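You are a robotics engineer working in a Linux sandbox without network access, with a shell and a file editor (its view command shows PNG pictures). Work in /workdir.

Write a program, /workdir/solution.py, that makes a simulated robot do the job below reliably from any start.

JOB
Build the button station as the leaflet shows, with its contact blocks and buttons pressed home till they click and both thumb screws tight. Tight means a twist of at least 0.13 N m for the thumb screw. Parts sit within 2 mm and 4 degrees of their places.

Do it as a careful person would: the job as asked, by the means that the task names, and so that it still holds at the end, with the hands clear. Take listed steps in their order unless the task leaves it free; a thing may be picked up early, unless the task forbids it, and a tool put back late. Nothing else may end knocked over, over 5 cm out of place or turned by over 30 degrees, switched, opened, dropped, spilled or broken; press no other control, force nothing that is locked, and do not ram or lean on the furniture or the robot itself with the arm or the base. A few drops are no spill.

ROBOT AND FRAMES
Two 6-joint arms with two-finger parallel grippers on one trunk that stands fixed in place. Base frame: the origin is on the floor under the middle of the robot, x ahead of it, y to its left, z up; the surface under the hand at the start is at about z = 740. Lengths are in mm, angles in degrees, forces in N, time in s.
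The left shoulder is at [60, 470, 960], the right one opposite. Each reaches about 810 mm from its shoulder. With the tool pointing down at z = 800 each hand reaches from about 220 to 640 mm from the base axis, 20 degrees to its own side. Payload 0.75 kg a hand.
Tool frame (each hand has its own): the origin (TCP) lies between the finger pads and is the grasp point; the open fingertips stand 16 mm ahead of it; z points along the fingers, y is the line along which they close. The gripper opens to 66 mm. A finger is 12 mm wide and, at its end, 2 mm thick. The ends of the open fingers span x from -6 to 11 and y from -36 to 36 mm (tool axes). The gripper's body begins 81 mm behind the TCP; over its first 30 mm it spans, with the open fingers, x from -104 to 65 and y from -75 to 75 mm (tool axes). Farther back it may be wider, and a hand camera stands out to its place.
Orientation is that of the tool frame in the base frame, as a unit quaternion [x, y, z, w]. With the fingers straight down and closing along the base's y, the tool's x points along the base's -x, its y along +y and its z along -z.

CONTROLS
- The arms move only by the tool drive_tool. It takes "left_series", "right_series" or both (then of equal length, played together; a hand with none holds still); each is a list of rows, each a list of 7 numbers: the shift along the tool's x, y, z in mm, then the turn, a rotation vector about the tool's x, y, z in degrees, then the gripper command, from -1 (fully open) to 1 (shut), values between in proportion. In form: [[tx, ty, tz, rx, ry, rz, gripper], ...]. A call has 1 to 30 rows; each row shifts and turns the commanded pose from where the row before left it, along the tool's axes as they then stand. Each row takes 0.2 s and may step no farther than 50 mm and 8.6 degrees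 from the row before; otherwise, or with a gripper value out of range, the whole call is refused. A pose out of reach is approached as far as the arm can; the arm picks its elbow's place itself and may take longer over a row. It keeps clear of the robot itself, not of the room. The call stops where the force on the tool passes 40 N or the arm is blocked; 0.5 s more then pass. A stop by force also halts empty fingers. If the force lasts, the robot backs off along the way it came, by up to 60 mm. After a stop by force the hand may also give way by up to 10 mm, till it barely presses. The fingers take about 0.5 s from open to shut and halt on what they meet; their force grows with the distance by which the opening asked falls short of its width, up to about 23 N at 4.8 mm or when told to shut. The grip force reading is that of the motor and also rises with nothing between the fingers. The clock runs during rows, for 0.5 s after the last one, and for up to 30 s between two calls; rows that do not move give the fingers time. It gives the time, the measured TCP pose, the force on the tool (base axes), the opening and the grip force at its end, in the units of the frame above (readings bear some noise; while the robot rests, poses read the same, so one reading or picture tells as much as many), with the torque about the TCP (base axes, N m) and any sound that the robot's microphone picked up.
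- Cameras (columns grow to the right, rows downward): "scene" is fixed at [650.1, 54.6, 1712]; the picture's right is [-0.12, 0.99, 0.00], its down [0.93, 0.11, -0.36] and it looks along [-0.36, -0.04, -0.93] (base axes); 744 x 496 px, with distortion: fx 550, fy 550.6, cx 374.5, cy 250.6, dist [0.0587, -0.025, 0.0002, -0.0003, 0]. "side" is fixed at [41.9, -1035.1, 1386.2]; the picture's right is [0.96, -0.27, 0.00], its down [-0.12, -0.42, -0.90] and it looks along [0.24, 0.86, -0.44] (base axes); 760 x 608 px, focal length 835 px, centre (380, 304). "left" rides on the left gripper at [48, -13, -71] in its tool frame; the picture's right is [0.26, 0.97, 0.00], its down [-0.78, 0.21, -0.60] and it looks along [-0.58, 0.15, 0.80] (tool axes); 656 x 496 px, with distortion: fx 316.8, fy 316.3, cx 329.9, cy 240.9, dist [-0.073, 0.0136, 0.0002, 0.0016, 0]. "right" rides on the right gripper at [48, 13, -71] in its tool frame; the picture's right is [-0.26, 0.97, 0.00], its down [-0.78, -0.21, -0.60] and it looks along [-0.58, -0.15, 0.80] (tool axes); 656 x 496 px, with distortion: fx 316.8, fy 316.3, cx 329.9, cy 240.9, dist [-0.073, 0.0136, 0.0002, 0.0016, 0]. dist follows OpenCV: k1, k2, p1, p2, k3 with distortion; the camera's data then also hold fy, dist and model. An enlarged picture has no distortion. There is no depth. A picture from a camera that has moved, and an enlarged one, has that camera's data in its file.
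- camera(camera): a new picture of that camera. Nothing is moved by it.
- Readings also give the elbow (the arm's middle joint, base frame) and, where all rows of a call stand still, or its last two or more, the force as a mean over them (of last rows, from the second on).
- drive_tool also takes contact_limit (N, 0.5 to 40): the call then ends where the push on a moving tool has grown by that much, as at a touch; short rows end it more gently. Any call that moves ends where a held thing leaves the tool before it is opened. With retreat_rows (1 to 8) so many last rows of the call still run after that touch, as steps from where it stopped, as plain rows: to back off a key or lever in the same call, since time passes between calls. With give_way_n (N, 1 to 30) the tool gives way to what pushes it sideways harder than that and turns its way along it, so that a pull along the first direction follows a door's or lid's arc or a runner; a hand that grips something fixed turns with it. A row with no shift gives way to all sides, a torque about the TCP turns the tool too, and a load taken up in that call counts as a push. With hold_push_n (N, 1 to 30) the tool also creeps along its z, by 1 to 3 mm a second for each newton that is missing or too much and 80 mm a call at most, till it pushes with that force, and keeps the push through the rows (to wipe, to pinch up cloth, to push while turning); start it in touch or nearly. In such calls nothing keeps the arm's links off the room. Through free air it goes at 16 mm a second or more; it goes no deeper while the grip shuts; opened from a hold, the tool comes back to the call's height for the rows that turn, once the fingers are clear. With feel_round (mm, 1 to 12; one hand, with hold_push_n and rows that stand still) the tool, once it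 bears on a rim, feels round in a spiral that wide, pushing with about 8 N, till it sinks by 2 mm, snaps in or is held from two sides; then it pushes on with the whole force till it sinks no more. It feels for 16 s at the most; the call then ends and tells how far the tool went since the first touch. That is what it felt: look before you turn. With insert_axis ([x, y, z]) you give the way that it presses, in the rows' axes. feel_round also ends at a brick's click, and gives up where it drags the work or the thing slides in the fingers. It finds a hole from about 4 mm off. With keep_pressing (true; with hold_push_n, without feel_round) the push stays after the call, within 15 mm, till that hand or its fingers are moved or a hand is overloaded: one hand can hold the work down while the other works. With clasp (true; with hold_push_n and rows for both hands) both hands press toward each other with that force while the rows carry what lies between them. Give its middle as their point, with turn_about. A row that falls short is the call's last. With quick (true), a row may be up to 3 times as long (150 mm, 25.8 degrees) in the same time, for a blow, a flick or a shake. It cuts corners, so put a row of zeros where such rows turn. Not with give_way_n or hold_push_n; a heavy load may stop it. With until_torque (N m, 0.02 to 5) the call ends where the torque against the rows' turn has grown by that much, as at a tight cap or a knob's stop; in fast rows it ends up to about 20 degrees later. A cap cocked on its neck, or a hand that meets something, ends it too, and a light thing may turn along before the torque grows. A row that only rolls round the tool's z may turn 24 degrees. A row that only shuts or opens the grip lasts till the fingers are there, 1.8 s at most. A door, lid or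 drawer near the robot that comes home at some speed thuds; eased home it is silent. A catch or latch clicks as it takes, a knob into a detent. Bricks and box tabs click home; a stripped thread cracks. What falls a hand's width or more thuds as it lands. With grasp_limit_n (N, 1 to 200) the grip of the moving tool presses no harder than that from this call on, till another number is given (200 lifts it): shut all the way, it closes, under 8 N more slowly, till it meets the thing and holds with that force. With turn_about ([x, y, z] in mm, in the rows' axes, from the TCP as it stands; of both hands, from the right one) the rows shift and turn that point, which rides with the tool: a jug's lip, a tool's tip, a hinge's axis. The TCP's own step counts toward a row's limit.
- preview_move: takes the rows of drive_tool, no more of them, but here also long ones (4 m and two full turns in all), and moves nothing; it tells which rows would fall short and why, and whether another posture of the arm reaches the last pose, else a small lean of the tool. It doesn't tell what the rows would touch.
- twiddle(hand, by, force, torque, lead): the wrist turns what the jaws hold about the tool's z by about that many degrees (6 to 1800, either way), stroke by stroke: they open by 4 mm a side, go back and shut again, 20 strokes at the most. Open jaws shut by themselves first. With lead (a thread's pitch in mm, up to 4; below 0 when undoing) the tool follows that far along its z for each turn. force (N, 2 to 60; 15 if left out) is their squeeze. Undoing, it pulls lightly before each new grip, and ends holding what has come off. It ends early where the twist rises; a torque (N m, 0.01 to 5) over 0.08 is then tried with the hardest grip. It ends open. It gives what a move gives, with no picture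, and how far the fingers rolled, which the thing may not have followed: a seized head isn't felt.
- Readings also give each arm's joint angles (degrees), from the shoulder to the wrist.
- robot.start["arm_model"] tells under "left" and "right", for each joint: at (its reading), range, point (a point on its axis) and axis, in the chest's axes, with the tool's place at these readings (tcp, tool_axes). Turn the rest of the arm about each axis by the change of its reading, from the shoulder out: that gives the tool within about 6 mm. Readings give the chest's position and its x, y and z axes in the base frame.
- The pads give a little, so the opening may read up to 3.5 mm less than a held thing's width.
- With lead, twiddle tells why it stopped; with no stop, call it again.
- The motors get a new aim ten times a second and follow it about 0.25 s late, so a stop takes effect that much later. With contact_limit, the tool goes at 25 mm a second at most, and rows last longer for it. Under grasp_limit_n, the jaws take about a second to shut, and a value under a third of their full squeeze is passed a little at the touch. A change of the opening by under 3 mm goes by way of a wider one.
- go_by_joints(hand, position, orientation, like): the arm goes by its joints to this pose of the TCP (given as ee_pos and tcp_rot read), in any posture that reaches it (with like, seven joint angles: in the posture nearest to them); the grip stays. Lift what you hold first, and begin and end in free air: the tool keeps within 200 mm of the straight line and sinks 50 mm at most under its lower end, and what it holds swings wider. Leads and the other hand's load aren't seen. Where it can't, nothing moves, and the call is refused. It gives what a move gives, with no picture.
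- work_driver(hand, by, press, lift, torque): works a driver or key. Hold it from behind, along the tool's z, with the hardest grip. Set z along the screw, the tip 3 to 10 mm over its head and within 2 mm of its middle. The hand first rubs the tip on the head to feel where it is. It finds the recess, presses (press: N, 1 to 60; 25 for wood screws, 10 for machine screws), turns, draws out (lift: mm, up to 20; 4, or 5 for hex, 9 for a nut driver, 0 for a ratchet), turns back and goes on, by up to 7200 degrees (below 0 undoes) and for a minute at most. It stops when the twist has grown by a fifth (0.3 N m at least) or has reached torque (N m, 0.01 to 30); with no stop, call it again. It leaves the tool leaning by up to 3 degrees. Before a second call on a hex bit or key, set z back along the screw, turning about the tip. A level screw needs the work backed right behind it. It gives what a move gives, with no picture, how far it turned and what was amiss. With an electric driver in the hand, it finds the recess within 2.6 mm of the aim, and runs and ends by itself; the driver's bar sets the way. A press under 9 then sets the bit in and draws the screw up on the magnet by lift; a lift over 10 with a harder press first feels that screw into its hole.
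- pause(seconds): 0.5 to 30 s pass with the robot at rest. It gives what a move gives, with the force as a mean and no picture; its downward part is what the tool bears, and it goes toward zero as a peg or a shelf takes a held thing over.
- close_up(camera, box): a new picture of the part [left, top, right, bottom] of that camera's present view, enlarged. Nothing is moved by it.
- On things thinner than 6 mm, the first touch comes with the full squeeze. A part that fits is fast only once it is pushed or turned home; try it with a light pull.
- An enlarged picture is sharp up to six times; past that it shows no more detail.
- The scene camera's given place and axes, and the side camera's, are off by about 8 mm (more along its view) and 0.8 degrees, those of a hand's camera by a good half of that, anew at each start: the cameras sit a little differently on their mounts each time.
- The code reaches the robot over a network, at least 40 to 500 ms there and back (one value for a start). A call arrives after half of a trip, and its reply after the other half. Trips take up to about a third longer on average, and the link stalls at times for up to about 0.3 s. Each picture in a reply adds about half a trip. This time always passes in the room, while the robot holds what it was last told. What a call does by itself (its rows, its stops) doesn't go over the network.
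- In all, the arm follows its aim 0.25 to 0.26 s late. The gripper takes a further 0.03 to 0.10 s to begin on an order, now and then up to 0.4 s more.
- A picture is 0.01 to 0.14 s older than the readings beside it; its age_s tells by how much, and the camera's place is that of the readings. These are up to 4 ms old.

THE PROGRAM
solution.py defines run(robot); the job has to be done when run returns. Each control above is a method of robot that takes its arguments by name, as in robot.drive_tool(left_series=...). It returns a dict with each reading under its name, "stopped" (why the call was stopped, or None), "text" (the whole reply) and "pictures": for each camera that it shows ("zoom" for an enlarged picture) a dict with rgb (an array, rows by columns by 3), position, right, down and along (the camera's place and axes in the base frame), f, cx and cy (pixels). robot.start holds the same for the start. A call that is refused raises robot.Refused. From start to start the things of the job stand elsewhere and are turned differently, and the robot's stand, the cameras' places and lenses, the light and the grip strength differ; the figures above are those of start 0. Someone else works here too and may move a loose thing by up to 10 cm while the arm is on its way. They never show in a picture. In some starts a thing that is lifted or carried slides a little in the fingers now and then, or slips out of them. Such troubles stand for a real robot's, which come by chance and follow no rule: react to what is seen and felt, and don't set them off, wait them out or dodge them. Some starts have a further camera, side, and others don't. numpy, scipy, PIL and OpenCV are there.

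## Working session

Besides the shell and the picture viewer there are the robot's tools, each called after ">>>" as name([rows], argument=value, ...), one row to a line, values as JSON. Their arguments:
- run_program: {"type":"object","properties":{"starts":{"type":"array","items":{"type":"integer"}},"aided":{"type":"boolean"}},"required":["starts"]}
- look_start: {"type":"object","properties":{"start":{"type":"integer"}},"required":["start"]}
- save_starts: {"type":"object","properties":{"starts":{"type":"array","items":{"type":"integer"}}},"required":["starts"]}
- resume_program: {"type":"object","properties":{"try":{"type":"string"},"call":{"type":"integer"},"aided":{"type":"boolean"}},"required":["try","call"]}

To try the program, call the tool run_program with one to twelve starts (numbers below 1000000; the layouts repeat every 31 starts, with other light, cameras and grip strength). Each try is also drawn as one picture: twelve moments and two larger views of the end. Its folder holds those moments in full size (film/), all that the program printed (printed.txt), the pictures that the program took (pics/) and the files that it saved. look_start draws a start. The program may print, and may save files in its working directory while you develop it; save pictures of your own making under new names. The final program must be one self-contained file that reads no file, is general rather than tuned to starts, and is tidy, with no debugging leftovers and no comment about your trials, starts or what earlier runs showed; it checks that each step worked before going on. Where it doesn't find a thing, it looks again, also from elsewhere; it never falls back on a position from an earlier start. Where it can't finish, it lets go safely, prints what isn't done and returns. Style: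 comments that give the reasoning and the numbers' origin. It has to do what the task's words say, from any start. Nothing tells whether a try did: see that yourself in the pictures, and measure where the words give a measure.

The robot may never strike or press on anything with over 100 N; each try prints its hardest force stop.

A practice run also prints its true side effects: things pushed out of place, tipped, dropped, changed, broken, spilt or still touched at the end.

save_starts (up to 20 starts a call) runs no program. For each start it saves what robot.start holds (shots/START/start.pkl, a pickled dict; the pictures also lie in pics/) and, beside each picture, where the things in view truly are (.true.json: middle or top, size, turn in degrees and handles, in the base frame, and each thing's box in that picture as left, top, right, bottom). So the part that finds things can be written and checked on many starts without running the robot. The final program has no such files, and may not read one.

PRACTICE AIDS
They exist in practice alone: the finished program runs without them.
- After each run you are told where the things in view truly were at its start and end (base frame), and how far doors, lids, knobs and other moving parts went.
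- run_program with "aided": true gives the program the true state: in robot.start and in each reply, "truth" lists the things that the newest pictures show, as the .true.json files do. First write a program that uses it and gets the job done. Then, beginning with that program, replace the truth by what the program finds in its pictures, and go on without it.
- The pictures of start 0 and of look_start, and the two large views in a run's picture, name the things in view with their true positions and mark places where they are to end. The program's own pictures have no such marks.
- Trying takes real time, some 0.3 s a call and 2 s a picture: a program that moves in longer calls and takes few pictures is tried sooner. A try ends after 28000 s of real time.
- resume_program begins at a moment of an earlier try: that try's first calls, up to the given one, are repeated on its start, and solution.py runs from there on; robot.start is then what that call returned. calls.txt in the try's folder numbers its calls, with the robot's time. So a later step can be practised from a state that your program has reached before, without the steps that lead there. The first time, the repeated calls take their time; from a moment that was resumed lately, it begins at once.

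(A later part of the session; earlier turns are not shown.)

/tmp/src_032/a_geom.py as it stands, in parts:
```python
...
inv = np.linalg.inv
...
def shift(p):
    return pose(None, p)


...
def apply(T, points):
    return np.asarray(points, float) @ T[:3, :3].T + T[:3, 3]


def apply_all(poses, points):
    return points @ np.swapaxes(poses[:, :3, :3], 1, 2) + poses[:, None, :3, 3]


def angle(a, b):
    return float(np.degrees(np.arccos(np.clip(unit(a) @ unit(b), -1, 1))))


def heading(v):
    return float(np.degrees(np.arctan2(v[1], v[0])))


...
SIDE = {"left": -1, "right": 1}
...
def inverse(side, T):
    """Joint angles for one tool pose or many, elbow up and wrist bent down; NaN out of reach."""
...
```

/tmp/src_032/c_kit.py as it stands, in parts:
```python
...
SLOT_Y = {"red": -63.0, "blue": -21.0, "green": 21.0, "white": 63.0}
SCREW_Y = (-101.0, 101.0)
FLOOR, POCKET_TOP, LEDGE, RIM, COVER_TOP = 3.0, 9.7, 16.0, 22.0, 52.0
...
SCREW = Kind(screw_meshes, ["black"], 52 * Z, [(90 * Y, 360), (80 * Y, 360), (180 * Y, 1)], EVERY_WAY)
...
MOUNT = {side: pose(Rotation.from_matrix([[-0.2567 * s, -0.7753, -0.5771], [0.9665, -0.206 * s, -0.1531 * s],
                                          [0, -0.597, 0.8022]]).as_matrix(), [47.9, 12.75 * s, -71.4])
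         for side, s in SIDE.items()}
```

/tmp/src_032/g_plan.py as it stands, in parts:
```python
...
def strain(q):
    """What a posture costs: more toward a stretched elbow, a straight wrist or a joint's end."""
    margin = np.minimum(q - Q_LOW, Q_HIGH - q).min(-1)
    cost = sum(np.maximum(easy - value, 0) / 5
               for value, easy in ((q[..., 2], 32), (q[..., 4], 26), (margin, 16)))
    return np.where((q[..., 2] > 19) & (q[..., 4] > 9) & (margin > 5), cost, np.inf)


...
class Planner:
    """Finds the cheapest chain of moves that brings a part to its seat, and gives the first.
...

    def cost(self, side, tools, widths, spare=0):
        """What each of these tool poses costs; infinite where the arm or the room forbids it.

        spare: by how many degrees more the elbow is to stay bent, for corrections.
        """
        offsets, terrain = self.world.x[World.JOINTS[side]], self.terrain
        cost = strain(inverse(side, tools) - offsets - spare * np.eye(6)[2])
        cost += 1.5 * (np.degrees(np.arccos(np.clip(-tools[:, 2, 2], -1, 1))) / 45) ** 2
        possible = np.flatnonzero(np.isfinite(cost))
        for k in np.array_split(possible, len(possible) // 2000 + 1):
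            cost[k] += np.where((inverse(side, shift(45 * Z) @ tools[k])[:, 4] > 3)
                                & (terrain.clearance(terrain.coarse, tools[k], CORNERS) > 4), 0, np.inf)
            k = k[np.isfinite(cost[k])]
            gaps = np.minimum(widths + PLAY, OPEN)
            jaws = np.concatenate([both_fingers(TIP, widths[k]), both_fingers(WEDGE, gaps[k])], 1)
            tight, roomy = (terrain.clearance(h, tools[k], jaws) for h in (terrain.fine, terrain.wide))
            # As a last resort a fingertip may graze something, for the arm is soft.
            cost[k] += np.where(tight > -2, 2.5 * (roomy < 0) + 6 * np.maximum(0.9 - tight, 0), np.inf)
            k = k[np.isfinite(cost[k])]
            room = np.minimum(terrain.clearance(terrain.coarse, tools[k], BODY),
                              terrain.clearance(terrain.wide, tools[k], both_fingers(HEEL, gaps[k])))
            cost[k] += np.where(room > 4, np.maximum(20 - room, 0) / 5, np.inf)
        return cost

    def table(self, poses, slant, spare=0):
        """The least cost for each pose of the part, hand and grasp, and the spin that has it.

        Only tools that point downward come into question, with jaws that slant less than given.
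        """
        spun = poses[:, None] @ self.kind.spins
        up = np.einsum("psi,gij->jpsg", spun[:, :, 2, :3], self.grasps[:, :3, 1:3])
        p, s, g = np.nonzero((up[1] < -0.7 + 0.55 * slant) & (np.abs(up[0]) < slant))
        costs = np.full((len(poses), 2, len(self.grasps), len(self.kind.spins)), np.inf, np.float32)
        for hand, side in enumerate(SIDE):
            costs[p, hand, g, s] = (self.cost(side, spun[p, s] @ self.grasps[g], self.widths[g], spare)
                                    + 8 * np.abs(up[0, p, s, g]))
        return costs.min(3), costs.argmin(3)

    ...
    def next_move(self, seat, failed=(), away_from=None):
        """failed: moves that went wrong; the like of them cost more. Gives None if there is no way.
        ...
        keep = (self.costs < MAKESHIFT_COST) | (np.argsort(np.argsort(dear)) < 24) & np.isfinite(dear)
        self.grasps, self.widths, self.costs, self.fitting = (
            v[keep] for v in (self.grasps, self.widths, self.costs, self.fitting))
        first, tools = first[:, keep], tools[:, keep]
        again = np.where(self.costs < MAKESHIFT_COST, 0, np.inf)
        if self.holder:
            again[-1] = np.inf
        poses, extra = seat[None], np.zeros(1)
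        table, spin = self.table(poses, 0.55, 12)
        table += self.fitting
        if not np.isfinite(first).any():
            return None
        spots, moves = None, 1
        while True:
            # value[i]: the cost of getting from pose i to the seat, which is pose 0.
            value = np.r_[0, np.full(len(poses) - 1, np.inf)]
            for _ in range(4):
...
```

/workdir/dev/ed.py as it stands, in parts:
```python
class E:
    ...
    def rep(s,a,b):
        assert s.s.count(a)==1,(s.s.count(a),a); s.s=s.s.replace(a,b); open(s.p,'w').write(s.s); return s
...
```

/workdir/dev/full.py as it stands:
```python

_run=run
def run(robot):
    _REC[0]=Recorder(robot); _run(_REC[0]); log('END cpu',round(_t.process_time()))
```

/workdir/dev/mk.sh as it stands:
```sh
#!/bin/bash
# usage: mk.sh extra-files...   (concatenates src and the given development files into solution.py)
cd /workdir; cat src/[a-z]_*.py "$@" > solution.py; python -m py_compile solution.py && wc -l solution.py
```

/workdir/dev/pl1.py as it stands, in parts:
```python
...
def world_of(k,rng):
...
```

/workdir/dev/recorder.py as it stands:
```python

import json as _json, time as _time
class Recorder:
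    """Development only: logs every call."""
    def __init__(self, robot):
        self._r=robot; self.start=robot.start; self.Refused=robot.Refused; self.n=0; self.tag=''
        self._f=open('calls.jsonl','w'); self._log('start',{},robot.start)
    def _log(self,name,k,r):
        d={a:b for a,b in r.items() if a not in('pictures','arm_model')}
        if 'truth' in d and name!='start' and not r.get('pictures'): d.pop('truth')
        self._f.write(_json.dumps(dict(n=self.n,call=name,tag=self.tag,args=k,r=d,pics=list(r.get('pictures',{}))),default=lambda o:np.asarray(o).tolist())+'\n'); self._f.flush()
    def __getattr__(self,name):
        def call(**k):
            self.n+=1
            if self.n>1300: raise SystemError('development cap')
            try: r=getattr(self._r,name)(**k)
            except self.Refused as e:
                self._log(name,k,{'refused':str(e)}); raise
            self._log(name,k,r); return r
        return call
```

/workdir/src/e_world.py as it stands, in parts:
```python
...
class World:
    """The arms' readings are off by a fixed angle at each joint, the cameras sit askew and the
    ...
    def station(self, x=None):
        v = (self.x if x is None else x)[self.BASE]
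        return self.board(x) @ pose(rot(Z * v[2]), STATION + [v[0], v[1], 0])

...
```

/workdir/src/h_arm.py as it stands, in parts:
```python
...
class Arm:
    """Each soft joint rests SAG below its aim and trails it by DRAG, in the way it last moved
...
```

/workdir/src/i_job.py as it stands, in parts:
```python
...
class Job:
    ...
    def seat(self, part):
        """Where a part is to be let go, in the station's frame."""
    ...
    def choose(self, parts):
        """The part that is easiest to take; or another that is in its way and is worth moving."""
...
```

```bash
cd /workdir; export OMP_NUM_THREADS=1; cat > /tmp/e.py <<'EOF'
exec(open('/workdir/dev/ed.py').read())
g=E('src/g_plan.py')
g.rep('''    def cost(self, side, tools, widths, spare=0):
        """What each of these tool poses costs; infinite where the arm or the room forbids it.

        spare: by how many degrees more the elbow is to stay bent, for corrections.
        """
        offsets, terrain = self.world.x[World.JOINTS[side]], self.terrain
        cost = strain(inverse(side, tools) - offsets - spare * np.eye(6)[2])
        cost += 1.5 * (np.degrees(np.arccos(np.clip(-tools[:, 2, 2], -1, 1))) / 45) ** 2
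''','''    def cost(self, side, tools, widths, final=False):
        """What each of these tool poses costs; infinite where the arm or the room forbids it.

        final: the part goes into the station there, so the elbow keeps some bend for corrections.
        """
        offsets, terrain = self.world.x[World.JOINTS[side]], self.terrain
        cost = strain(inverse(side, tools) - offsets - 12 * final * np.eye(6)[2])
        cost += 1.5 * (np.degrees(np.arccos(np.clip(-tools[:, 2, 2], -1, 1))) / 45) ** 2
        if final and self.kind is SCREW:
            # The screw's own hole is half hidden; it is placed by the others, as seen from 40 mm higher.
            holes = [[0, y, COVER_TOP - 40] for y in (*SLOT_Y.values(), *SCREW_Y)]
            seen = apply_all(inv(tools @ MOUNT[side]), apply(self.world.station(), holes))
            cost += 0.8 * (np.abs(seen[..., :2]) > seen[..., 2:] * HALF_VIEW).any(-1).sum(-1)
''')
g.rep('''    def table(self, poses, slant, spare=0):''','''    def table(self, poses, slant, final=False):''')
g.rep('''self.widths[g], spare)''','''self.widths[g], final)''')
g.rep('''self.table(poses, 0.55, 12)''','''self.table(poses, 0.55, final=True)''')
E('src/c_kit.py').rep('''         for side, s in SIDE.items()}
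''','''         for side, s in SIDE.items()}
HALF_VIEW = np.array([0.95, 0.7])       # its half width and height over its focal length, less a margin
''')
EOF
python /tmp/e.py; sed -n 1,12p dev/det1.py
cat > dev/pl4.py <<'EOF'
# screw moves with holes in view
exec(open('/workdir/dev/pl1.py').read().split("if __name__")[0])
class Fake:
    start={f'{s}_{k}':v for s in SIDE for k,v in (('joint angles',[0.]*7),('finger_gap',66),('torque',[0,0,0]))}
for k in map(int,sys.argv[1:]):
    job=Job(Fake()); w=world_of(k,None); w.robot=Fake(); job.world=w; job.failed={p:[] for p in w.parts}; job.arms={s:Arm(w,s) for s in SIDE}; out=[]; t0=time.time()
    for p in w.blocks+[w.cover]: p.seat=job.seat(p); p.pose=None; p.done=True
    parts=w.screws
    for i in range(20):
            todo=[p for p in parts if not p.done]
            if not todo: break
            p=job.choose(todo); seat=job.seat(p)
            m=Planner(w,p).next_move(w.station()@seat,(),None if p in todo else job.keep_free)
            if m is None: out.append('FAIL '+p.name); p.done=True; p.pose=None; continue
            s=m.side[0].upper() if not m.final else m.side[0]
            if p not in todo: s='['+p.name+']'+s
            p.pose=m.goal
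            if m.total>30 or m.final: s+=f'{m.total:.0f}'
            if m.final:
                T=m.goal@m.grasp; holes=[[0,y,COVER_TOP-40] for y in (*SLOT_Y.values(),*SCREW_Y)]
                seen=apply(inv(T@MOUNT[m.side]),apply(w.station(),holes)); n=6-(np.abs(seen[:,:2])>seen[:,2:]*HALF_VIEW).any(-1).sum()
                q=inverse(m.side,T)
                s+=f'({n}h p{angle(T[:3,2],-Z)*np.sign((T@MOUNT[m.side])[2,3]-T[2,3]-45):.0f} hd{heading(T[:,2])*np.sign(seat[1,3]):.0f} e{q[2]:.0f} w{q[4]:.0f})'
                p.pose=None; p.done=True; p.seat=seat@shift(-10*Z)
            out.append(s)
    print(k,' '.join(out),round(time.time()-t0),flush=True)
EOF
(python dev/pl4.py $(seq 0 15) > /tmp/p0.txt &  python dev/pl4.py $(seq 16 30) > /tmp/p1.txt; wait); cat /tmp/p0.txt /tmp/p1.txt
```

```text
exec(open('/workdir/dev/lib.py').read())
def truth_kind(t):
    n=t['name']
    return (BLOCK,n.split()[0]) if 'block' in n else (MUSHROOM,'red') if n=='red button' else (BUTTON,n.split()[0]) if 'button' in n and 'station' not in n else (SCREW,'black') if 'screw' in n else (COVER,'cover') if 'cover' in n else None
NAME={BLOCK:'K',BUTTON:'B',MUSHROOM:'M',SCREW:'S',COVER:'C'}
def setup(s):
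    L=load(f'009_start{s}'); w=World(None); p=w.develop('scene',picdata(L[3])); t0=time.time()
    ok=w.find_board(p); w.balance(p); w.find_leaflet(p); w.table_edge=w.x[0]+TABLE_EDGE
    tr={(t['name'],tuple(t['centre'])):t for c in L for t in c['r'].get('truth',[])}
    tr=list({(t['name'],tuple(np.round(np.array(t['centre'])/20))):t for t in tr.values()}.values())
    return L,w,p,ok,tr
if __name__=='__main__':Traceback (most recent call last):
  File "/workdir/dev/pl4.py", line 2, in <module>
    exec(open('/workdir/dev/pl1.py').read().split("if __name__")[0])
    ~~~~^^^^^^^^^^^^^^^^^^^^^^^^^^^^^^^^^^^^^^^^^^^^^^^^^^^^^^^^^^^^
  File "<string>", line 1
    exec(open('/workdir/dev/det1.py').read().split("
                                                   ^
SyntaxError: unterminated string literal (detected at line 1)
Traceback (most recent call last):
  File "/workdir/dev/pl4.py", line 2, in <module>
    exec(open('/workdir/dev/pl1.py').read().split("if __name__")[0])
    ~~~~^^^^^^^^^^^^^^^^^^^^^^^^^^^^^^^^^^^^^^^^^^^^^^^^^^^^^^^^^^^^
  File "<string>", line 1
    exec(open('/workdir/dev/det1.py').read().split("
                                                   ^
SyntaxError: unterminated string literal (detected at line 1)
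```

```bash
cd /workdir; export OMP_NUM_THREADS=1; sed -i "2s/.*/exec(open('\/workdir\/dev\/pl1.py').read().rsplit('if __name__',1)[0])/" dev/pl4.py
(python dev/pl4.py $(seq 0 15) > /tmp/p0.txt &  python dev/pl4.py $(seq 16 30) > /tmp/p1.txt; wait); cat /tmp/p0.txt /tmp/p1.txt
```

```text
0 R r8(3h p55 hd120 e65 w61) L39 r6(5h p-50 hd-75 e131 w31) 9
1 R r5(6h p55 hd-15 e107 w35) l13(6h p65 hd-90 e104 w57) 5
2 R r7(6h p60 hd-15 e97 w40) L l5(5h p-50 hd-135 e69 w88) 7
3 r7(6h p65 hd-15 e125 w51) L l4(6h p-45 hd-135 e70 w78) 3
4 l4(5h p-50 hd-120 e74 w66) r6(6h p60 hd-15 e134 w46) 1
5 l8(6h p60 hd-75 e124 w44) L l6(3h p-45 hd15 e62 w48) 4
6 l4(5h p-50 hd-150 e63 w94) r15(6h p65 hd-15 e115 w50) 2
7 r5(5h p-55 hd-75 e123 w38) L36 l4(6h p-45 hd-135 e70 w78) 5
8 r7(6h p65 hd-15 e115 w50) l12(6h p65 hd-90 e115 w56) 2
9 r3(6h p-45 hd-60 e135 w27) l6(5h p-60 hd-105 e79 w53) 1
10 R r4(6h p-45 hd-90 e87 w34) l13(6h p65 hd-90 e122 w64) 4
11 L r4(6h p-45 hd-75 e125 w32) l4(6h p-45 hd-120 e73 w64) 5
12 r9(6h p65 hd-30 e123 w45) R r8(3h p55 hd30 e67 w34) 3
13 l9(6h p55 hd-60 e125 w34) R r4(6h p-45 hd-90 e85 w40) 5
14 r5(5h p-55 hd-75 e117 w33) l3(6h p-45 hd-150 e66 w90) 1
15 l4(6h p-45 hd-150 e89 w82) L r5(5h p-50 hd-90 e109 w33) 4
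16 r4(6h p-45 hd-75 e119 w28) l4(6h p-45 hd-135 e70 w78) 1
17 r4(5h p-55 hd-75 e117 w33) R l5(6h p-45 hd-150 e66 w90) 5
18 L r4(5h p-55 hd-60 e139 w40) l4(6h p-45 hd-120 e60 w65) 6
19 r8(6h p65 hd-15 e104 w49) l5(6h p55 hd-60 e134 w36) 1
20 l4(6h p-45 hd-135 e62 w85) r8(5h p-55 hd-75 e107 w34) 1
21 l4(6h p-45 hd-150 e75 w89) R r4(5h p-50 hd-90 e99 w37) 5
22 l7(6h p65 hd-30 e139 w52) L r5(5h p-55 hd-75 e109 w28) 5
23 l4(5h p-50 hd-150 e79 w93) R r4(6h p-45 hd-90 e87 w34) 6
24 r6(5h p-60 hd-75 e133 w52) r9(5h p-55 hd-30 e57 w84) 1
25 l4(5h p-55 hd-120 e74 w68) R r6(6h p60 hd-15 e134 w46) 5
26 r12(6h p65 hd-45 e150 w61) R l4(6h p-45 hd-105 e60 w51) 7
27 l10(5h p-65 hd-135 e85 w93) R r4(6h p-45 hd-90 e87 w34) 6
28 r4(5h p-50 hd-75 e115 w28) l4(5h p-50 hd-150 e63 w94) 1
29 R r4(5h p-50 hd-75 e115 w28) r9(4h p45 hd45 e67 w24) 5
30 l5(5h p-50 hd-150 e79 w93) R r4(6h p-45 hd-90 e87 w34) 4
```

```bash
cd /workdir; export OMP_NUM_THREADS=1; (python dev/kf2.py $(ls runs | grep '^032_') > /tmp/k0.txt 2>&1 & python dev/kf2.py $(ls runs | grep '^030_\|^029_') > /tmp/k1.txt 2>&1; wait); cat /tmp/k0.txt /tmp/k1.txt
```

```text
164 1h p-45 hd-0 e1.2 | 1h p-59 hd1 e1.5
178 2h p-51 hd0 e1.9 | 1h p-52 hd0 e0.5 MISS | 1h p-53 hd0 e1.7
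180 2h p-44 hd2 e1.9 | 1h p-61 hd1 e1.5
187 
188 5h p62 hd-0 e0.1 | 1h p-58 hd1 e2.7
197 1h p-50 hd-1 e1.8 | 1h p-50 hd1 e2.1
198 1h p-66 hd-1 e1.6 | 2h p-51 hd29 e1.4 MISS | 2h p-51 hd30 e1.3
199 4h p50 hd-135 e0.1 | 0h p-50 hd1 e0.9
205 1h p-61 hd-0 e1.5 | 0h p-65 hd-0 e5.5 MISS | 0h p-65 hd1 e4.2 MISS | 0h p-66 hd-0 e3.9 MISS | 1h p-50 hd1 e1.8
206 0h p-50 hd2 e4.7 MISS | 0h p-54 hd1 e4.7 MISS | 0h p-57 hd1 e3.5 MISS | 1h p-58 hd0 e4.0 | 1h p-57 hd-0 e1.6
207 1h p-50 hd-1 e4.0 MISS | 0h p-55 hd-0 e5.3 MISS | 0h p-55 hd-1 e5.0 MISS | 0h p-57 hd-1 e4.8 MISS | 3h p-45 hd0 e1.9 | 1h p-50 hd44 e1.7
212 5h p-66 hd-89 e0.3 | 6h p-50 hd-105 e0.7
144 
133 
147 
149 
151 1h p-68 hd-0 e0.5 | 2h p-61 hd-0 e2.4
153 1h p-50 hd-1 e2.5 MISS | 2h p-50 hd-0 e2.2 | 1h p-49 hd90 e0.9
154 2h p-51 hd-2 e0.9 | 0h p-52 hd1 e2.0
156 0h p-60 hd0 e2.9 MISS | 0h p-60 hd-1 e3.7 | 0h p-66 hd-0 e5.0 MISS | 0h p-68 hd-1 e3.5 MISS | 1h p-50 hd-1 e1.4
166 1h p-50 hd-1 e0.8 | 1h p-51 hd0 e1.9
167 
168 4h p49 hd-135 e0.9 | 1h p-50 hd1 e0.7
169 2h p-50 hd0 e1.2 | 1h p-56 hd-0 e0.3
176 
```

```bash
cd /workdir; cp -r src /tmp/src_033; bash dev/mk.sh dev/recorder.py dev/devkit.py dev/full.py; cat dev/rep.sh; cat dev/devkit.py | head -70
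```

```text
2391 solution.py
#!/bin/bash
for r in /workdir/runs/$1_start*; do echo "== $(basename $r) $(tail -1 $r/log.txt | cut -c1-30) $(stat -c %y $r/log.txt | cut -c12-16) $(tail -1 $r/printed.txt | cut -c1-60)"
grep -e TROUBLE -e SURVEY -e 'entered [a-z]* [a-z]* *[a-z]*  e' $r/log.txt | grep -v 'entered cover' | tail -n +2 | sed 's/SURVEY.*/SURVEY/; s/TROUBLE the //; s/ e \[.*\]//; s/ thumb//; s/ contact//' | cut -c1-70 | head -${2:-14} | tr '\n' ';'; echo; done

import pickle as _pickle, time as _t
np.set_printoptions(precision=2, suppress=True, linewidth=200)
_logf=open('log.txt','w')
_REC=[None]
def log(*a):
    print(f'[{_REC[0].n if _REC[0] else 0}]',*a,file=_logf,flush=True)
def dump(job,name):
    w=job.world
    _pickle.dump(dict(x=w.x,P=w.P,gains=w.gains,gaps=w.gaps,leaflet=w.leaflet,edge=w.table,parts=[(p.pose,p.seat) for p in w.parts],flags=[(p.checked,p.done) for p in w.parts],n=job.robot.n,
        arms={s:dict(q=a.q,gap=a.gap,opening=a.opening,lean=a.lean,aim=a.aim,hold=a.hold,held_gap=a.held_gap,parked=a.parked,part=w.parts.index(a.part) if a.part else None) for s,a in job.arms.items()}),open(name,'wb'))
def restore(job,name):
    d=_pickle.load(open(name,'rb')); w=job.world
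    w.x,w.P,w.gains,w.gaps,w.leaflet,w.table=d['x'],d['P'],d['gains'],d['gaps'],d['leaflet'],d['edge']
    if np.ndim(w.table)==0: w.table=w.x[:2].copy()
    for p,(a,b) in zip(w.parts,d['parts']): p.pose,p.seat=a,b
    for p,(a,b) in zip(w.parts,d.get('flags',[])): p.checked,p.done=a,b
    for s,v in d['arms'].items():
        a=job.arms[s]; a.__dict__.update(v); w.postures[s]=a.q; a.part=None if v['part'] is None else w.parts[v['part']]
_learn=World.learn
def _learn2(self,picture,search=False,fingers=False,held=None):
    t=_t.process_time(); before=picture.pose; ok=_learn(self,picture,search,fingers,held); f=self.last_fit
    log('learn',picture.camera,'fingers'*fingers,ok,f'sup {f.support:.2f} n {f.count} chi {f.x@f.x:.1f} moved',untwist(inv(before)@picture.pose).round(1),'board',self.x[:6].round(1),f'{_t.process_time()-t:.1f}s')
    return ok
World.learn=_learn2
def tiltof(T): return angle(T[:3,2],Z)
def tail(r):
    keys=('clock','left_','right_','left joints','right joints','chest')
    return ' / '.join(l for l in r['text'].split('\n') if not l.startswith(keys))
def state(arm,r):
    s=arm.side
    return f"tool {arm.tool[:3,3].round(1)} F {r.get(s+'_force')} gap {r[s+'_finger_gap']} gf {r[s+'_grip_force']} t {r['clock']} stop {r['stopped']} :: {tail(r)}"
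Job.log_aim=lambda self,off,r: log('aim',off.round(1),r.round(1),f'sup {self.last.support:.2f}')
Job.log_take=lambda self,off: log('take off',off.round(1))
def _log_enter(self,arm,seat):
    log('entered',arm.part.name,self.world.heard,'e',(arm.q-inverse(arm.side,arm.aim)).round(1) if arm.aim is not None else None,'z',round((inv(self.world.station()@seat)@arm.tool@inv(arm.hold))[2,3],1))
Job.log_found=lambda self,part,found: log('found',part.name,[(f.colour,round(f.score),round(f.support,2),round(tiltof(f.pose))) for f in found[:3]],(found[0].centre-part.centre).round(1) if found else None)
Job.log_measure=lambda self,part,seat,f: log('measure',part.name,untwist(inv(self.world.station()@seat)@f.pose).round(1),f'sup {f.support:.2f}','z',round((inv(self.world.station())@f.pose)[2,3],1))
Job.log_stand=lambda self,T: log('stand',T[:3,3].round(1),round(tiltof(T),1),f'sup {self.last.support:.2f}')
Job.log_twist=lambda self,*a: log('twist',*np.round(a,2))
Job.log_move=lambda self,part,m: log('MOVE',part.name,'checked'*part.checked,'held'*(part.pose is None),*([m.side,'final' if m.final else 'stage',round(m.total,1),'w',round(m.width,1),'tilt',round(angle(m.take[:3,2],-Z)),round(angle((m.goal@m.grasp)[:3,2],-Z)),'at',m.take[:3,3].round(),'' if m.final else (m.goal[:2,3].round().tolist(),round(tiltof(m.goal)))] if m else [None]),f'cpu {_t.process_time():.0f}')
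import traceback as _tb
Job.log_trouble=lambda self,t: log('TROUBLE',t,'' if isinstance(t,Trouble) else _tb.format_exc())
_survey=Job.survey
def _survey2(self,scene=None):
    _survey(self,scene); log('SURVEY',[(p.name.replace(' contact','').replace(' thumb',''),None if p.pose is None else (p.centre.round().astype(int).tolist(),round(tiltof(p.pose)))) for p in self.world.parts if p.seat is None])
    if scene is not None: dump(self,'world.pkl')
Job.survey=_survey2
Job.log_enter=_log_enter
import os as _os
_JOB=[None]; _init=Job.__init__
def _init2(self,robot): _init(self,robot); _JOB[0]=self
Job.__init__=_init2
_shoot=World.shoot
def _shoot2(self,camera,box=None):
    if _REC[0] and _JOB[0]: _os.makedirs('snap',exist_ok=True); dump(_JOB[0],f'snap/{_REC[0].n+1}.pkl')
    return _shoot(self,camera,box)
World.shoot=_shoot2
```

>>> run_program(starts=[218,236,237,238,217,220,222,223,225,227,241,244], aided=true)

```text
start 218: the program ran to its end; ended at 1059 s after 593 calls; force stops 0; side effects: none; picture: runs/033_start218/film.png
truly, at the start (base frame, mm): station cover middle [585.0, 8.0, 767.0], turned -112.0 degrees; white contact block middle [405.0, 276.0, 764.0], turned 12.0 degrees; green contact block middle [517.0, 239.0, 764.0], turned -159.0 degrees; blue contact block middle [382.0, 165.0, 764.0], turned 177.0 degrees; red contact block middle [389.0, -28.0, 764.0], turned -169.0 degrees; white button middle [563.0, -249.0, 763.0], turned -164.0 degrees; green button middle [400.0, -155.0, 763.0], turned -151.0 degrees; blue button middle [303.0, -281.0, 754.0], turned -77.0 degrees; red button middle [490.0, -264.0, 767.0], turned 56.0 degrees; thumb screw middle [630.0, 171.0, 759.0], turned -38.0 degrees; thumb screw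 middle [612.0, -205.0, 759.0], turned -175.0 degrees; station base middle [445.0, 29.0, 760.0], turned -90.0 degrees; station kit board middle [505.0, 20.0, 767.0], turned -90.0 degrees
truly, at the end (base frame, mm): station cover middle [444.0, 19.0, 783.0], turned -90.0 degrees; white contact block middle [444.0, 82.0, 768.0], turned -90.0 degrees; green contact block middle [444.0, 40.0, 768.0], turned 90.0 degrees; blue contact block middle [444.0, -2.0, 768.0], turned 90.0 degrees; red contact block middle [444.0, -44.0, 768.0], turned 90.0 degrees; white button middle [444.0, 82.0, 801.0], turned 56.0 degrees; green button middle [444.0, 40.0, 801.0], turned 63.0 degrees; blue button middle [444.0, -2.0, 801.0], turned -5.0 degrees; red button middle [444.0, -44.0, 805.0], turned 84.0 degrees; thumb screw middle [444.0, 120.0, 788.0], turned -41.0 degrees; thumb screw middle [444.0, -82.0, 788.0], turned 141.0 degrees
The button station is built.

start 236: the program ran to its end; ended at 438 s after 275 calls; force stops 1, the hardest at 49 N; side effects: none; picture: runs/033_start236/film.png
truly, at the start (base frame, mm): station cover middle [530.0, 70.0, 767.0], turned -90.0 degrees; white contact block middle [331.0, 145.0, 764.0], turned 30.0 degrees; green contact block middle [467.0, 448.0, 755.0], turned 56.0 degrees; blue contact block middle [559.0, 369.0, 764.0], turned -42.0 degrees; red contact block middle [279.0, 201.0, 755.0], turned -12.0 degrees; white button middle [482.0, -194.0, 763.0], turned -13.0 degrees; green button middle [431.0, -218.0, 763.0], turned -130.0 degrees; blue button middle [292.0, -242.0, 754.0], turned 83.0 degrees; red button middle [383.0, -320.0, 758.0], turned -7.0 degrees; thumb screw middle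 [420.0, 325.0, 759.0], turned 27.0 degrees; thumb screw middle [538.0, -199.0, 759.0], turned -157.0 degrees; station base middle [395.0, 79.0, 760.0], turned -90.0 degrees; station kit board middle [455.0, 70.0, 767.0], turned -90.0 degrees; button station leaflet middle [780.0, 132.0, 873.0], turned -80.0 degrees
truly, at the end (base frame, mm): station cover middle [474.0, 73.0, 767.0], turned -94.0 degrees; white contact block middle [401.0, 133.0, 775.0], turned 89.0 degrees; green contact block middle [399.0, 91.0, 775.0], turned -90.0 degrees; blue contact block middle [398.0, 49.0, 773.0], turned -90.0 degrees; red contact block middle [398.0, 7.0, 773.0], turned -90.0 degrees; white button middle [481.0, -194.0, 763.0], turned -13.0 degrees; green button middle [430.0, -218.0, 763.0], turned -130.0 degrees; blue button middle [292.0, -242.0, 754.0], turned 83.0 degrees; red button middle [383.0, -320.0, 758.0], turned -7.0 degrees; thumb screw middle [419.0, 325.0, 759.0], turned 27.0 degrees; thumb screw middle [537.0, -199.0, 759.0], turned -157.0 degrees
Given up: too much went wrong.
Not done: cover, first thumb screw, second thumb screw, red button, blue button, green button, white button.

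start 237: the program ran to its end; ended at 1258 s after 523 calls; force stops 5, the hardest at 55 N; side effects: none; picture: runs/033_start237/film.png
truly, at the start (base frame, mm): station cover middle [588.0, 40.0, 767.0], turned 109.0 degrees; white contact block middle [615.0, 361.0, 755.0], turned -18.0 degrees; green contact block middle [593.0, 252.0, 764.0], turned 62.0 degrees; blue contact block middle [333.0, 140.0, 749.0], turned 114.0 degrees; red contact block middle [422.0, 422.0, 755.0], turned -120.0 degrees; white button middle [463.0, -372.0, 754.0], turned -141.0 degrees; green button middle [313.0, -217.0, 754.0], turned -127.0 degrees; blue button middle [473.0, -225.0, 763.0], turned -23.0 degrees; red button middle [459.0, -290.0, 767.0], turned 121.0 degrees; thumb screw middle [526.0, 288.0, 759.0], turned -161.0 degrees; thumb screw middle [605.0, -274.0, 760.0], turned 17.0 degrees; station base middle [445.0, 29.0, 760.0], turned -90.0 degrees; station kit board middle [505.0, 20.0, 767.0], turned -90.0 degrees
truly, at the end (base frame, mm): station cover middle [332.0, 81.0, 758.0], turned -86.0 degrees; white contact block middle [463.0, -73.0, 768.0], turned 134.0 degrees; green contact block middle [466.0, -107.0, 768.0], turned -85.0 degrees; blue contact block middle [466.0, -133.0, 774.0], turned 91.0 degrees; red contact block middle [463.0, -158.0, 768.0], turned 95.0 degrees; white button middle [468.0, -410.0, 755.0], turned -140.0 degrees; green button middle [313.0, -217.0, 754.0], turned -127.0 degrees; blue button middle [505.0, -320.0, 763.0], turned -19.0 degrees; red button middle [497.0, -386.0, 767.0], turned 126.0 degrees; thumb screw middle [525.0, 201.0, 759.0], turned -156.0 degrees; thumb screw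 middle [637.0, -359.0, 760.0], turned 19.0 degrees
Given up: too much went wrong.
Not done: cover, first thumb screw, second thumb screw, red button, blue button, green button, white button.

start 238: the program ran to its end; ended at 1180 s after 598 calls; force stops 0; side effects: none; picture: runs/033_start238/film.png
truly, at the start (base frame, mm): station cover middle [530.0, 70.0, 767.0], turned -90.0 degrees; white contact block middle [286.0, 234.0, 755.0], turned 107.0 degrees; green contact block middle [566.0, 355.0, 764.0], turned -114.0 degrees; blue contact block middle [467.0, 92.0, 764.0], turned 173.0 degrees; red contact block middle [535.0, 295.0, 764.0], turned 151.0 degrees; white button middle [526.0, -89.0, 763.0], turned 53.0 degrees; green button middle [334.0, -214.0, 763.0], turned -19.0 degrees; blue button middle [319.0, -96.0, 763.0], turned 92.0 degrees; red button middle [500.0, -214.0, 767.0], turned -117.0 degrees; thumb screw middle [455.0, 336.0, 759.0], turned -148.0 degrees; thumb screw middle [586.0, -20.0, 759.0], turned 2.0 degrees; station base middle [395.0, 79.0, 760.0], turned -90.0 degrees; station kit board middle [455.0, 70.0, 767.0], turned -90.0 degrees
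truly, at the end (base frame, mm): station cover middle [394.0, 70.0, 783.0], turned -90.0 degrees; white contact block middle [394.0, 133.0, 768.0], turned 90.0 degrees; green contact block middle [394.0, 91.0, 768.0], turned -90.0 degrees; blue contact block middle [394.0, 49.0, 768.0], turned 90.0 degrees; red contact block middle [394.0, 7.0, 768.0], turned 90.0 degrees; white button middle [394.0, 133.0, 801.0], turned -108.0 degrees; green button middle [394.0, 91.0, 801.0], turned 157.0 degrees; blue button middle [394.0, 49.0, 801.0], turned 162.0 degrees; red button middle [394.0, 7.0, 805.0], turned -135.0 degrees; thumb screw middle [394.0, 171.0, 788.0], turned -79.0 degrees; thumb screw middle [394.0, -31.0, 788.0], turned 158.0 degrees
The button station is built.

start 217: the program ran to its end; ended at 954 s after 540 calls; force stops 0; side effects: none; picture: runs/033_start217/film.png
truly, at the start (base frame, mm): station cover middle [480.0, -30.0, 767.0], turned -90.0 degrees; white contact block middle [292.0, 372.0, 755.0], turned 10.0 degrees; green contact block middle [289.0, 313.0, 755.0], turned -179.0 degrees; blue contact block middle [447.0, 268.0, 764.0], turned 100.0 degrees; red contact block middle [511.0, 204.0, 764.0], turned 135.0 degrees; white button middle [465.0, -303.0, 763.0], turned 114.0 degrees; green button middle [306.0, -263.0, 763.0], turned 178.0 degrees; blue button middle [517.0, -255.0, 763.0], turned -60.0 degrees; red button middle [403.0, -257.0, 767.0], turned 111.0 degrees; thumb screw middle [415.0, -48.0, 759.0], turned 90.0 degrees; thumb screw middle [601.0, 57.0, 750.0], turned -1.0 degrees; station base middle [345.0, -21.0, 760.0], turned -90.0 degrees; station kit board middle [405.0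, -30.0, 767.0], turned -90.0 degrees; button station leaflet middle [708.0, -2.0, 873.0], turned -90.0 degrees
truly, at the end (base frame, mm): station cover middle [345.0, -29.0, 783.0], turned -90.0 degrees; white contact block middle [344.0, 34.0, 768.0], turned -90.0 degrees; green contact block middle [344.0, -8.0, 768.0], turned -90.0 degrees; blue contact block middle [344.0, -50.0, 768.0], turned 90.0 degrees; red contact block middle [344.0, -92.0, 768.0], turned 90.0 degrees; white button middle [345.0, 34.0, 801.0], turned -29.0 degrees; green button middle [345.0, -8.0, 801.0], turned 117.0 degrees; blue button middle [345.0, -50.0, 801.0], turned -99.0 degrees; red button middle [344.0, -92.0, 805.0], turned 88.0 degrees; thumb screw middle [344.0, -130.0, 788.0], turned 118.0 degrees; thumb screw middle [344.0, 72.0, 788.0], turned -90.0 degrees
The button station is built.

start 220: the program ran to its end; ended at 1210 s after 622 calls; force stops 0; side effects: none; picture: runs/033_start220/film.png
truly, at the start (base frame, mm): station cover middle [530.0, -30.0, 767.0], turned -90.0 degrees; white contact block middle [303.0, 302.0, 755.0], turned -59.0 degrees; green contact block middle [293.0, -107.0, 755.0], turned -81.0 degrees; blue contact block middle [610.0, 67.0, 760.0], turned -100.0 degrees; red contact block middle [523.0, 182.0, 764.0], turned 106.0 degrees; white button middle [592.0, -283.0, 763.0], turned -2.0 degrees; green button middle [398.0, -257.0, 763.0], turned 138.0 degrees; blue button middle [471.0, -224.0, 763.0], turned -56.0 degrees; red button middle [395.0, -183.0, 767.0], turned 33.0 degrees; thumb screw middle [418.0, 130.0, 759.0], turned -38.0 degrees; thumb screw middle [339.0, -235.0, 759.0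], turned 51.0 degrees; station base middle [395.0, -21.0, 760.0], turned -90.0 degrees; station kit board middle [455.0, -30.0, 767.0], turned -90.0 degrees
truly, at the end (base frame, mm): station cover middle [396.0, -31.0, 783.0], turned -90.0 degrees; white contact block middle [396.0, 32.0, 768.0], turned 90.0 degrees; green contact block middle [396.0, -10.0, 768.0], turned 90.0 degrees; blue contact block middle [396.0, -52.0, 768.0], turned -90.0 degrees; red contact block middle [396.0, -94.0, 768.0], turned 90.0 degrees; white button middle [396.0, 32.0, 801.0], turned 88.0 degrees; green button middle [396.0, -10.0, 801.0], turned 56.0 degrees; blue button middle [396.0, -52.0, 801.0], turned 170.0 degrees; red button middle [395.0, -94.0, 805.0], turned -22.0 degrees; thumb screw middle [396.0, 70.0, 788.0], turned -91.0 degrees; thumb screw middle [396.0, -132.0, 788.0], turned 64.0 degrees
The button station is built.

start 222: the program ran to its end; ended at 1268 s after 717 calls; force stops 0; side effects: none; picture: runs/033_start222/film.png
truly, at the start (base frame, mm): station cover middle [522.0, 38.0, 767.0], turned 100.0 degrees; white contact block middle [409.0, 290.0, 764.0], turned -164.0 degrees; green contact block middle [451.0, 378.0, 755.0], turned -17.0 degrees; blue contact block middle [317.0, 375.0, 749.0], turned -69.0 degrees; red contact block middle [293.0, 274.0, 749.0], turned -32.0 degrees; white button middle [531.0, -111.0, 763.0], turned -14.0 degrees; green button middle [299.0, -378.0, 754.0], turned -57.0 degrees; blue button middle [591.0, -227.0, 763.0], turned 0.0 degrees; red button middle [390.0, -178.0, 767.0], turned 146.0 degrees; thumb screw middle [556.0, 319.0, 759.0], turned 140.0 degrees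; thumb screw middle [623.0, 81.0, 750.0], turned -161.0 degrees; station base middle [395.0, 29.0, 760.0], turned -90.0 degrees; station kit board middle [455.0, 20.0, 767.0], turned -90.0 degrees
truly, at the end (base frame, mm): station cover middle [394.0, 19.0, 783.0], turned -90.0 degrees; white contact block middle [394.0, 82.0, 768.0], turned -90.0 degrees; green contact block middle [394.0, 40.0, 768.0], turned -90.0 degrees; blue contact block middle [394.0, -2.0, 768.0], turned -90.0 degrees; red contact block middle [394.0, -44.0, 768.0], turned -90.0 degrees; white button middle [394.0, 82.0, 801.0], turned 70.0 degrees; green button middle [394.0, 40.0, 801.0], turned -173.0 degrees; blue button middle [394.0, -2.0, 801.0], turned 89.0 degrees; red button middle [394.0, -44.0, 805.0], turned 26.0 degrees; thumb screw middle [394.0, 120.0, 788.0], turned -53.0 degrees; thumb screw middle [394.0, -82.0, 788.0], turned 16.0 degrees
The button station is built.

start 223: the program ran to its end; ended at 677 s after 345 calls; force stops 0; side effects: none; picture: runs/033_start223/film.png
truly, at the start (base frame, mm): station cover middle [530.0, 20.0, 767.0], turned -90.0 degrees; white contact block middle [278.0, 231.0, 749.0], turned 8.0 degrees; green contact block middle [306.0, 173.0, 762.0], turned 63.0 degrees; blue contact block middle [427.0, 395.0, 755.0], turned 22.0 degrees; red contact block middle [282.0, 50.0, 749.0], turned -77.0 degrees; white button middle [569.0, -267.0, 763.0], turned -54.0 degrees; green button middle [457.0, 24.0, 763.0], turned -159.0 degrees; blue button middle [353.0, -272.0, 763.0], turned 135.0 degrees; red button middle [377.0, -165.0, 767.0], turned 8.0 degrees; thumb screw middle [528.0, 286.0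, 759.0], turned 158.0 degrees; thumb screw middle [462.0, -18.0, 759.0], turned -12.0 degrees; station base middle [395.0, 29.0, 760.0], turned -90.0 degrees; station kit board middle [455.0, 20.0, 767.0], turned -90.0 degrees
truly, at the end (base frame, mm): station cover middle [277.0, 70.0, 758.0], turned -93.0 degrees; white contact block middle [395.0, 82.0, 768.0], turned 90.0 degrees; green contact block middle [395.0, 40.0, 768.0], turned 90.0 degrees; blue contact block middle [395.0, -2.0, 768.0], turned -90.0 degrees; red contact block middle [395.0, -44.0, 768.0], turned 90.0 degrees; white button middle [569.0, -267.0, 763.0], turned -53.0 degrees; green button middle [457.0, 24.0, 763.0], turned -159.0 degrees; blue button middle [353.0, -272.0, 763.0], turned 135.0 degrees; red button middle [377.0, -165.0, 767.0], turned 8.0 degrees; thumb screw middle [528.0, 286.0, 759.0], turned 158.0 degrees; thumb screw middle [454.0, -74.0, 759.0], turned -11.0 degrees
Given up: too much went wrong.
Not done: cover, first thumb screw, second thumb screw, red button, blue button, green button, white button.

start 225: the program ran to its end; ended at 984 s after 609 calls; force stops 0; side effects: none; picture: runs/033_start225/film.png
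truly, at the start (base frame, mm): station cover middle [525.0, 37.0, 767.0], turned -101.0 degrees; white contact block middle [363.0, 272.0, 764.0], turned 133.0 degrees; green contact block middle [336.0, 149.0, 764.0], turned 135.0 degrees; blue contact block middle [520.0, 205.0, 764.0], turned 95.0 degrees; red contact block middle [422.0, 321.0, 764.0], turned -41.0 degrees; white button middle [486.0, -116.0, 763.0], turned -58.0 degrees; green button middle [401.0, -352.0, 754.0], turned 14.0 degrees; blue button middle [415.0, -293.0, 763.0], turned 60.0 degrees; red button middle [519.0, -184.0, 767.0], turned -69.0 degrees; thumb screw middle [263.0, 22.0, 747.0], turned -144.0 degrees; thumb screw middle [501.0, -285.0, 759.0], turned 161.0 degrees; station base middle [395.0, 29.0, 760.0], turned -90.0 degrees; station kit board middle [455.0, 20.0, 767.0], turned -90.0 degrees
truly, at the end (base frame, mm): station cover middle [395.0, 20.0, 783.0], turned -90.0 degrees; white contact block middle [395.0, 83.0, 768.0], turned 90.0 degrees; green contact block middle [395.0, 41.0, 768.0], turned 90.0 degrees; blue contact block middle [395.0, -1.0, 768.0], turned 90.0 degrees; red contact block middle [395.0, -43.0, 768.0], turned -90.0 degrees; white button middle [395.0, 83.0, 801.0], turned -87.0 degrees; green button middle [395.0, 41.0, 801.0], turned 171.0 degrees; blue button middle [395.0, -1.0, 801.0], turned 151.0 degrees; red button middle [395.0, -43.0, 805.0], turned 172.0 degrees; thumb screw middle [395.0, 121.0, 788.0], turned -97.0 degrees; thumb screw middle [395.0, -81.0, 788.0], turned 51.0 degrees
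The button station is built.

start 227: the program ran to its end; ended at 1216 s after 607 calls; force stops 0; side effects: none; picture: runs/033_start227/film.png
truly, at the start (base frame, mm): station cover middle [530.0, 120.0, 767.0], turned -90.0 degrees; white contact block middle [360.0, 432.0, 764.0], turned 2.0 degrees; green contact block middle [594.0, 200.0, 764.0], turned 170.0 degrees; blue contact block middle [433.0, 308.0, 764.0], turned -45.0 degrees; red contact block middle [456.0, 205.0, 764.0], turned -147.0 degrees; white button middle [465.0, 103.0, 763.0], turned -96.0 degrees; green button middle [332.0, -81.0, 763.0], turned -54.0 degrees; blue button middle [391.0, -213.0, 754.0], turned -83.0 degrees; red button middle [387.0, -147.0, 767.0], turned 125.0 degrees; thumb screw middle [466.0, 40.0, 759.0], turned 120.0 degrees; thumb screw middle [320.0, 69.0, 752.0], turned -62.0 degrees; station base middle [395.0, 129.0, 760.0], turned -90.0 degrees; station kit board middle [455.0, 120.0, 767.0], turned -90.0 degrees; button station leaflet middle [765.0, 166.0, 873.0], turned -95.0 degrees
truly, at the end (base frame, mm): station cover middle [394.0, 119.0, 783.0], turned -90.0 degrees; white contact block middle [394.0, 182.0, 768.0], turned -90.0 degrees; green contact block middle [394.0, 140.0, 768.0], turned -90.0 degrees; blue contact block middle [394.0, 98.0, 768.0], turned -90.0 degrees; red contact block middle [394.0, 56.0, 768.0], turned 90.0 degrees; white button middle [394.0, 182.0, 801.0], turned -60.0 degrees; green button middle [394.0, 140.0, 801.0], turned -161.0 degrees; blue button middle [394.0, 98.0, 801.0], turned 23.0 degrees; red button middle [394.0, 56.0, 805.0], turned -57.0 degrees; thumb screw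 middle [394.0, 18.0, 788.0], turned 58.0 degrees; thumb screw middle [394.0, 220.0, 788.0], turned 29.0 degrees
The button station is built.

start 241: the program ran to its end; ended at 1265 s after 675 calls; force stops 0; side effects: none; picture: runs/033_start241/film.png
truly, at the start (base frame, mm): station cover middle [530.0, -130.0, 767.0], turned -90.0 degrees; white contact block middle [617.0, -110.0, 749.0], turned 180.0 degrees; green contact block middle [529.0, 228.0, 755.0], turned 117.0 degrees; blue contact block middle [422.0, 168.0, 764.0], turned -101.0 degrees; red contact block middle [614.0, 72.0, 760.0], turned -87.0 degrees; white button middle [459.0, -316.0, 763.0], turned -176.0 degrees; green button middle [571.0, -375.0, 763.0], turned 101.0 degrees; blue button middle [323.0, -434.0, 763.0], turned -13.0 degrees; red button middle [323.0, -277.0, 767.0], turned -83.0 degrees; thumb screw middle [457.0, -78.0, 759.0], turned 53.0 degrees; thumb screw middle [365.0, -328.0, 759.0], turned 83.0 degrees; station base middle [395.0, -121.0, 760.0], turned -90.0 degrees; station kit board middle [455.0, -130.0, 767.0], turned -90.0 degrees; button station leaflet middle [782.0, -108.0, 873.0], turned -85.0 degrees
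truly, at the end (base frame, mm): station cover middle [395.0, -130.0, 783.0], turned -90.0 degrees; white contact block middle [395.0, -67.0, 768.0], turned 91.0 degrees; green contact block middle [395.0, -109.0, 768.0], turned -90.0 degrees; blue contact block middle [395.0, -151.0, 768.0], turned -90.0 degrees; red contact block middle [395.0, -193.0, 768.0], turned -89.0 degrees; white button middle [395.0, -67.0, 801.0], turned 99.0 degrees; green button middle [395.0, -109.0, 801.0], turned 152.0 degrees; blue button middle [395.0, -151.0, 801.0], turned -96.0 degrees; red button middle [395.0, -193.0, 805.0], turned -148.0 degrees; thumb screw middle [395.0, -29.0, 788.0], turned 0.0 degrees; thumb screw middle [395.0, -231.0, 788.0], turned 103.0 degrees
The button station is built.

start 244: the program ran to its end; ended at 1006 s after 571 calls; force stops 0; side effects: none; picture: runs/033_start244/film.png
truly, at the start (base frame, mm): station cover middle [530.0, 120.0, 767.0], turned -90.0 degrees; white contact block middle [317.0, 453.0, 761.0], turned 38.0 degrees; green contact block middle [425.0, 301.0, 764.0], turned -19.0 degrees; blue contact block middle [438.0, 414.0, 764.0], turned -178.0 degrees; red contact block middle [618.0, 146.0, 755.0], turned 175.0 degrees; white button middle [476.0, -35.0, 763.0], turned 170.0 degrees; green button middle [285.0, -20.0, 754.0], turned -70.0 degrees; blue button middle [498.0, -258.0, 754.0], turned -121.0 degrees; red button middle [328.0, -146.0, 767.0], turned -174.0 degrees; thumb screw middle [316.0, 294.0, 759.0], turned 79.0 degrees; thumb screw middle [397.0, -38.0, 759.0], turned 98.0 degrees; station base middle [395.0, 129.0, 760.0], turned -90.0 degrees; station kit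 board middle [455.0, 120.0, 767.0], turned -90.0 degrees
truly, at the end (base frame, mm): station cover middle [394.0, 121.0, 783.0], turned -90.0 degrees; white contact block middle [394.0, 184.0, 768.0], turned -90.0 degrees; green contact block middle [394.0, 142.0, 768.0], turned -90.0 degrees; blue contact block middle [394.0, 100.0, 768.0], turned 90.0 degrees; red contact block middle [394.0, 58.0, 768.0], turned 90.0 degrees; white button middle [394.0, 184.0, 801.0], turned -51.0 degrees; green button middle [394.0, 142.0, 801.0], turned -131.0 degrees; blue button middle [394.0, 100.0, 801.0], turned 119.0 degrees; red button middle [394.0, 58.0, 805.0], turned -92.0 degrees; thumb screw middle [394.0, 222.0, 788.0], turned -88.0 degrees; thumb screw middle [394.0, 20.0, 788.0], turned 161.0 degrees
The button station is built.
```

```bash
cd /workdir; bash dev/rep.sh 033 16
```

```text
== 033_start217 [540] END cpu 180 07:20 The button station is built.

== 033_start218 [593] END cpu 193 07:22 The button station is built.
[484] white button has slid in the jaws ;
== 033_start220 [622] END cpu 210 07:25 The button station is built.
[144] cover has missed its place ;[353] second screw has missed its hole ;
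== 033_start222 [717] END cpu 278 07:28 The button station is built.
[56] jaws did not close on the white block as they should ;[435] first screw has missed its hole ;[635] entered green button  z 1.0;[700] entered white button  z 1.4;
== 033_start223 [345] END cpu 216 07:17 Not done: cover, first thumb screw, second thumb screw, red 
[171] cover has missed its place ;[181] cover has missed its place ;[199] cover has missed its place ;[213] cover has missed its place ;[249] cover has missed its place ;[269] cover has slid in the jaws ;[273] TROUBLE min() iterable argument is empty Traceback (most recent ;[277] TROUBLE min() iterable argument is empty Traceback (most recent ;[281] TROUBLE min() iterable argument is empty Traceback (most recent ;[285] TROUBLE min() iterable argument is empty Traceback (most recent ;[289] TROUBLE min() iterable argument is empty Traceback (most recent ;[293] TROUBLE min() iterable argument is empty Traceback (most recent ;[297] TROUBLE min() iterable argument is empty Traceback (most recent ;[301] TROUBLE min() iterable argument is empty Traceback (most recent ;[305] TROUBLE min() iterable argument is empty Traceback (most recent ;[309] TROUBLE min() iterable argument is empty Traceback (most recent ;
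== 033_start225 [609] END cpu 168 07:20 The button station is built.
[40] red block has slid in the jaws ;[135] cover has missed its place ;[327] first screw has slid in the jaws ;[530] entered white button  z 0.3;[563] entered blue button  z 0.4;
== 033_start227 [607] END cpu 191 07:25 The button station is built.
[111] green block has slid in the jaws ;[147] cover does not stand in its place ;[155] cover does not stand in its place ;[177] cover does not stand in its place ;[500] entered green button  z 0.3;[562] entered blue button  z 0.7;
== 033_start236 [275] END cpu 125 07:11 Not done: cover, first thumb screw, second thumb screw, red 
[38] red block has slid in the jaws ;[122] cover has missed its place ;[134] cover has missed its place ;[146] cover has missed its place ;[171] left hand could not be lined up ;[193] left hand could not be lined up ;[199] picture does not show both the cover and its place ;[203] TROUBLE min() iterable argument is empty Traceback (most recent ;[207] TROUBLE min() iterable argument is empty Traceback (most recent ;[211] TROUBLE min() iterable argument is empty Traceback (most recent ;[215] TROUBLE min() iterable argument is empty Traceback (most recent ;[219] TROUBLE min() iterable argument is empty Traceback (most recent ;[223] TROUBLE min() iterable argument is empty Traceback (most recent ;[227] TROUBLE min() iterable argument is empty Traceback (most recent ;[231] TROUBLE min() iterable argument is empty Traceback (most recent ;[235] TROUBLE min() iterable argument is empty Traceback (most recent ;
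== 033_start237 [523] END cpu 356 07:29 Not done: cover, first thumb screw, second thumb screw, red 
[39] SURVEY;[102] red block has slid in the jaws ;[224] cover has missed its place ;[234] cover has missed its place ;[254] cover has missed its place ;[270] cover has slid in the jaws ;[296] cover has missed its place ;[318] cover has missed its place ;[337] left hand could not be lined up ;[363] left hand could not be lined up ;[384] picture does not show both the cover and its place ;[391] picture does not show both the cover and its place ;[411] left arm was stopped on its way: stopped in row 17 (left hand): ;[417] picture does not show both the cover and its place ;[424] picture does not show both the cover and its place ;[431] picture does not show both the cover and its place ;
== 033_start238 [598] END cpu 191 07:24 The button station is built.

== 033_start241 [675] END cpu 296 07:28 The button station is built.
[199] cover has missed its place ;[213] cover has missed its place ;[227] cover has missed its place ;[239] cover has missed its place ;
== 033_start244 [571] END cpu 181 07:20 The button station is built.
```

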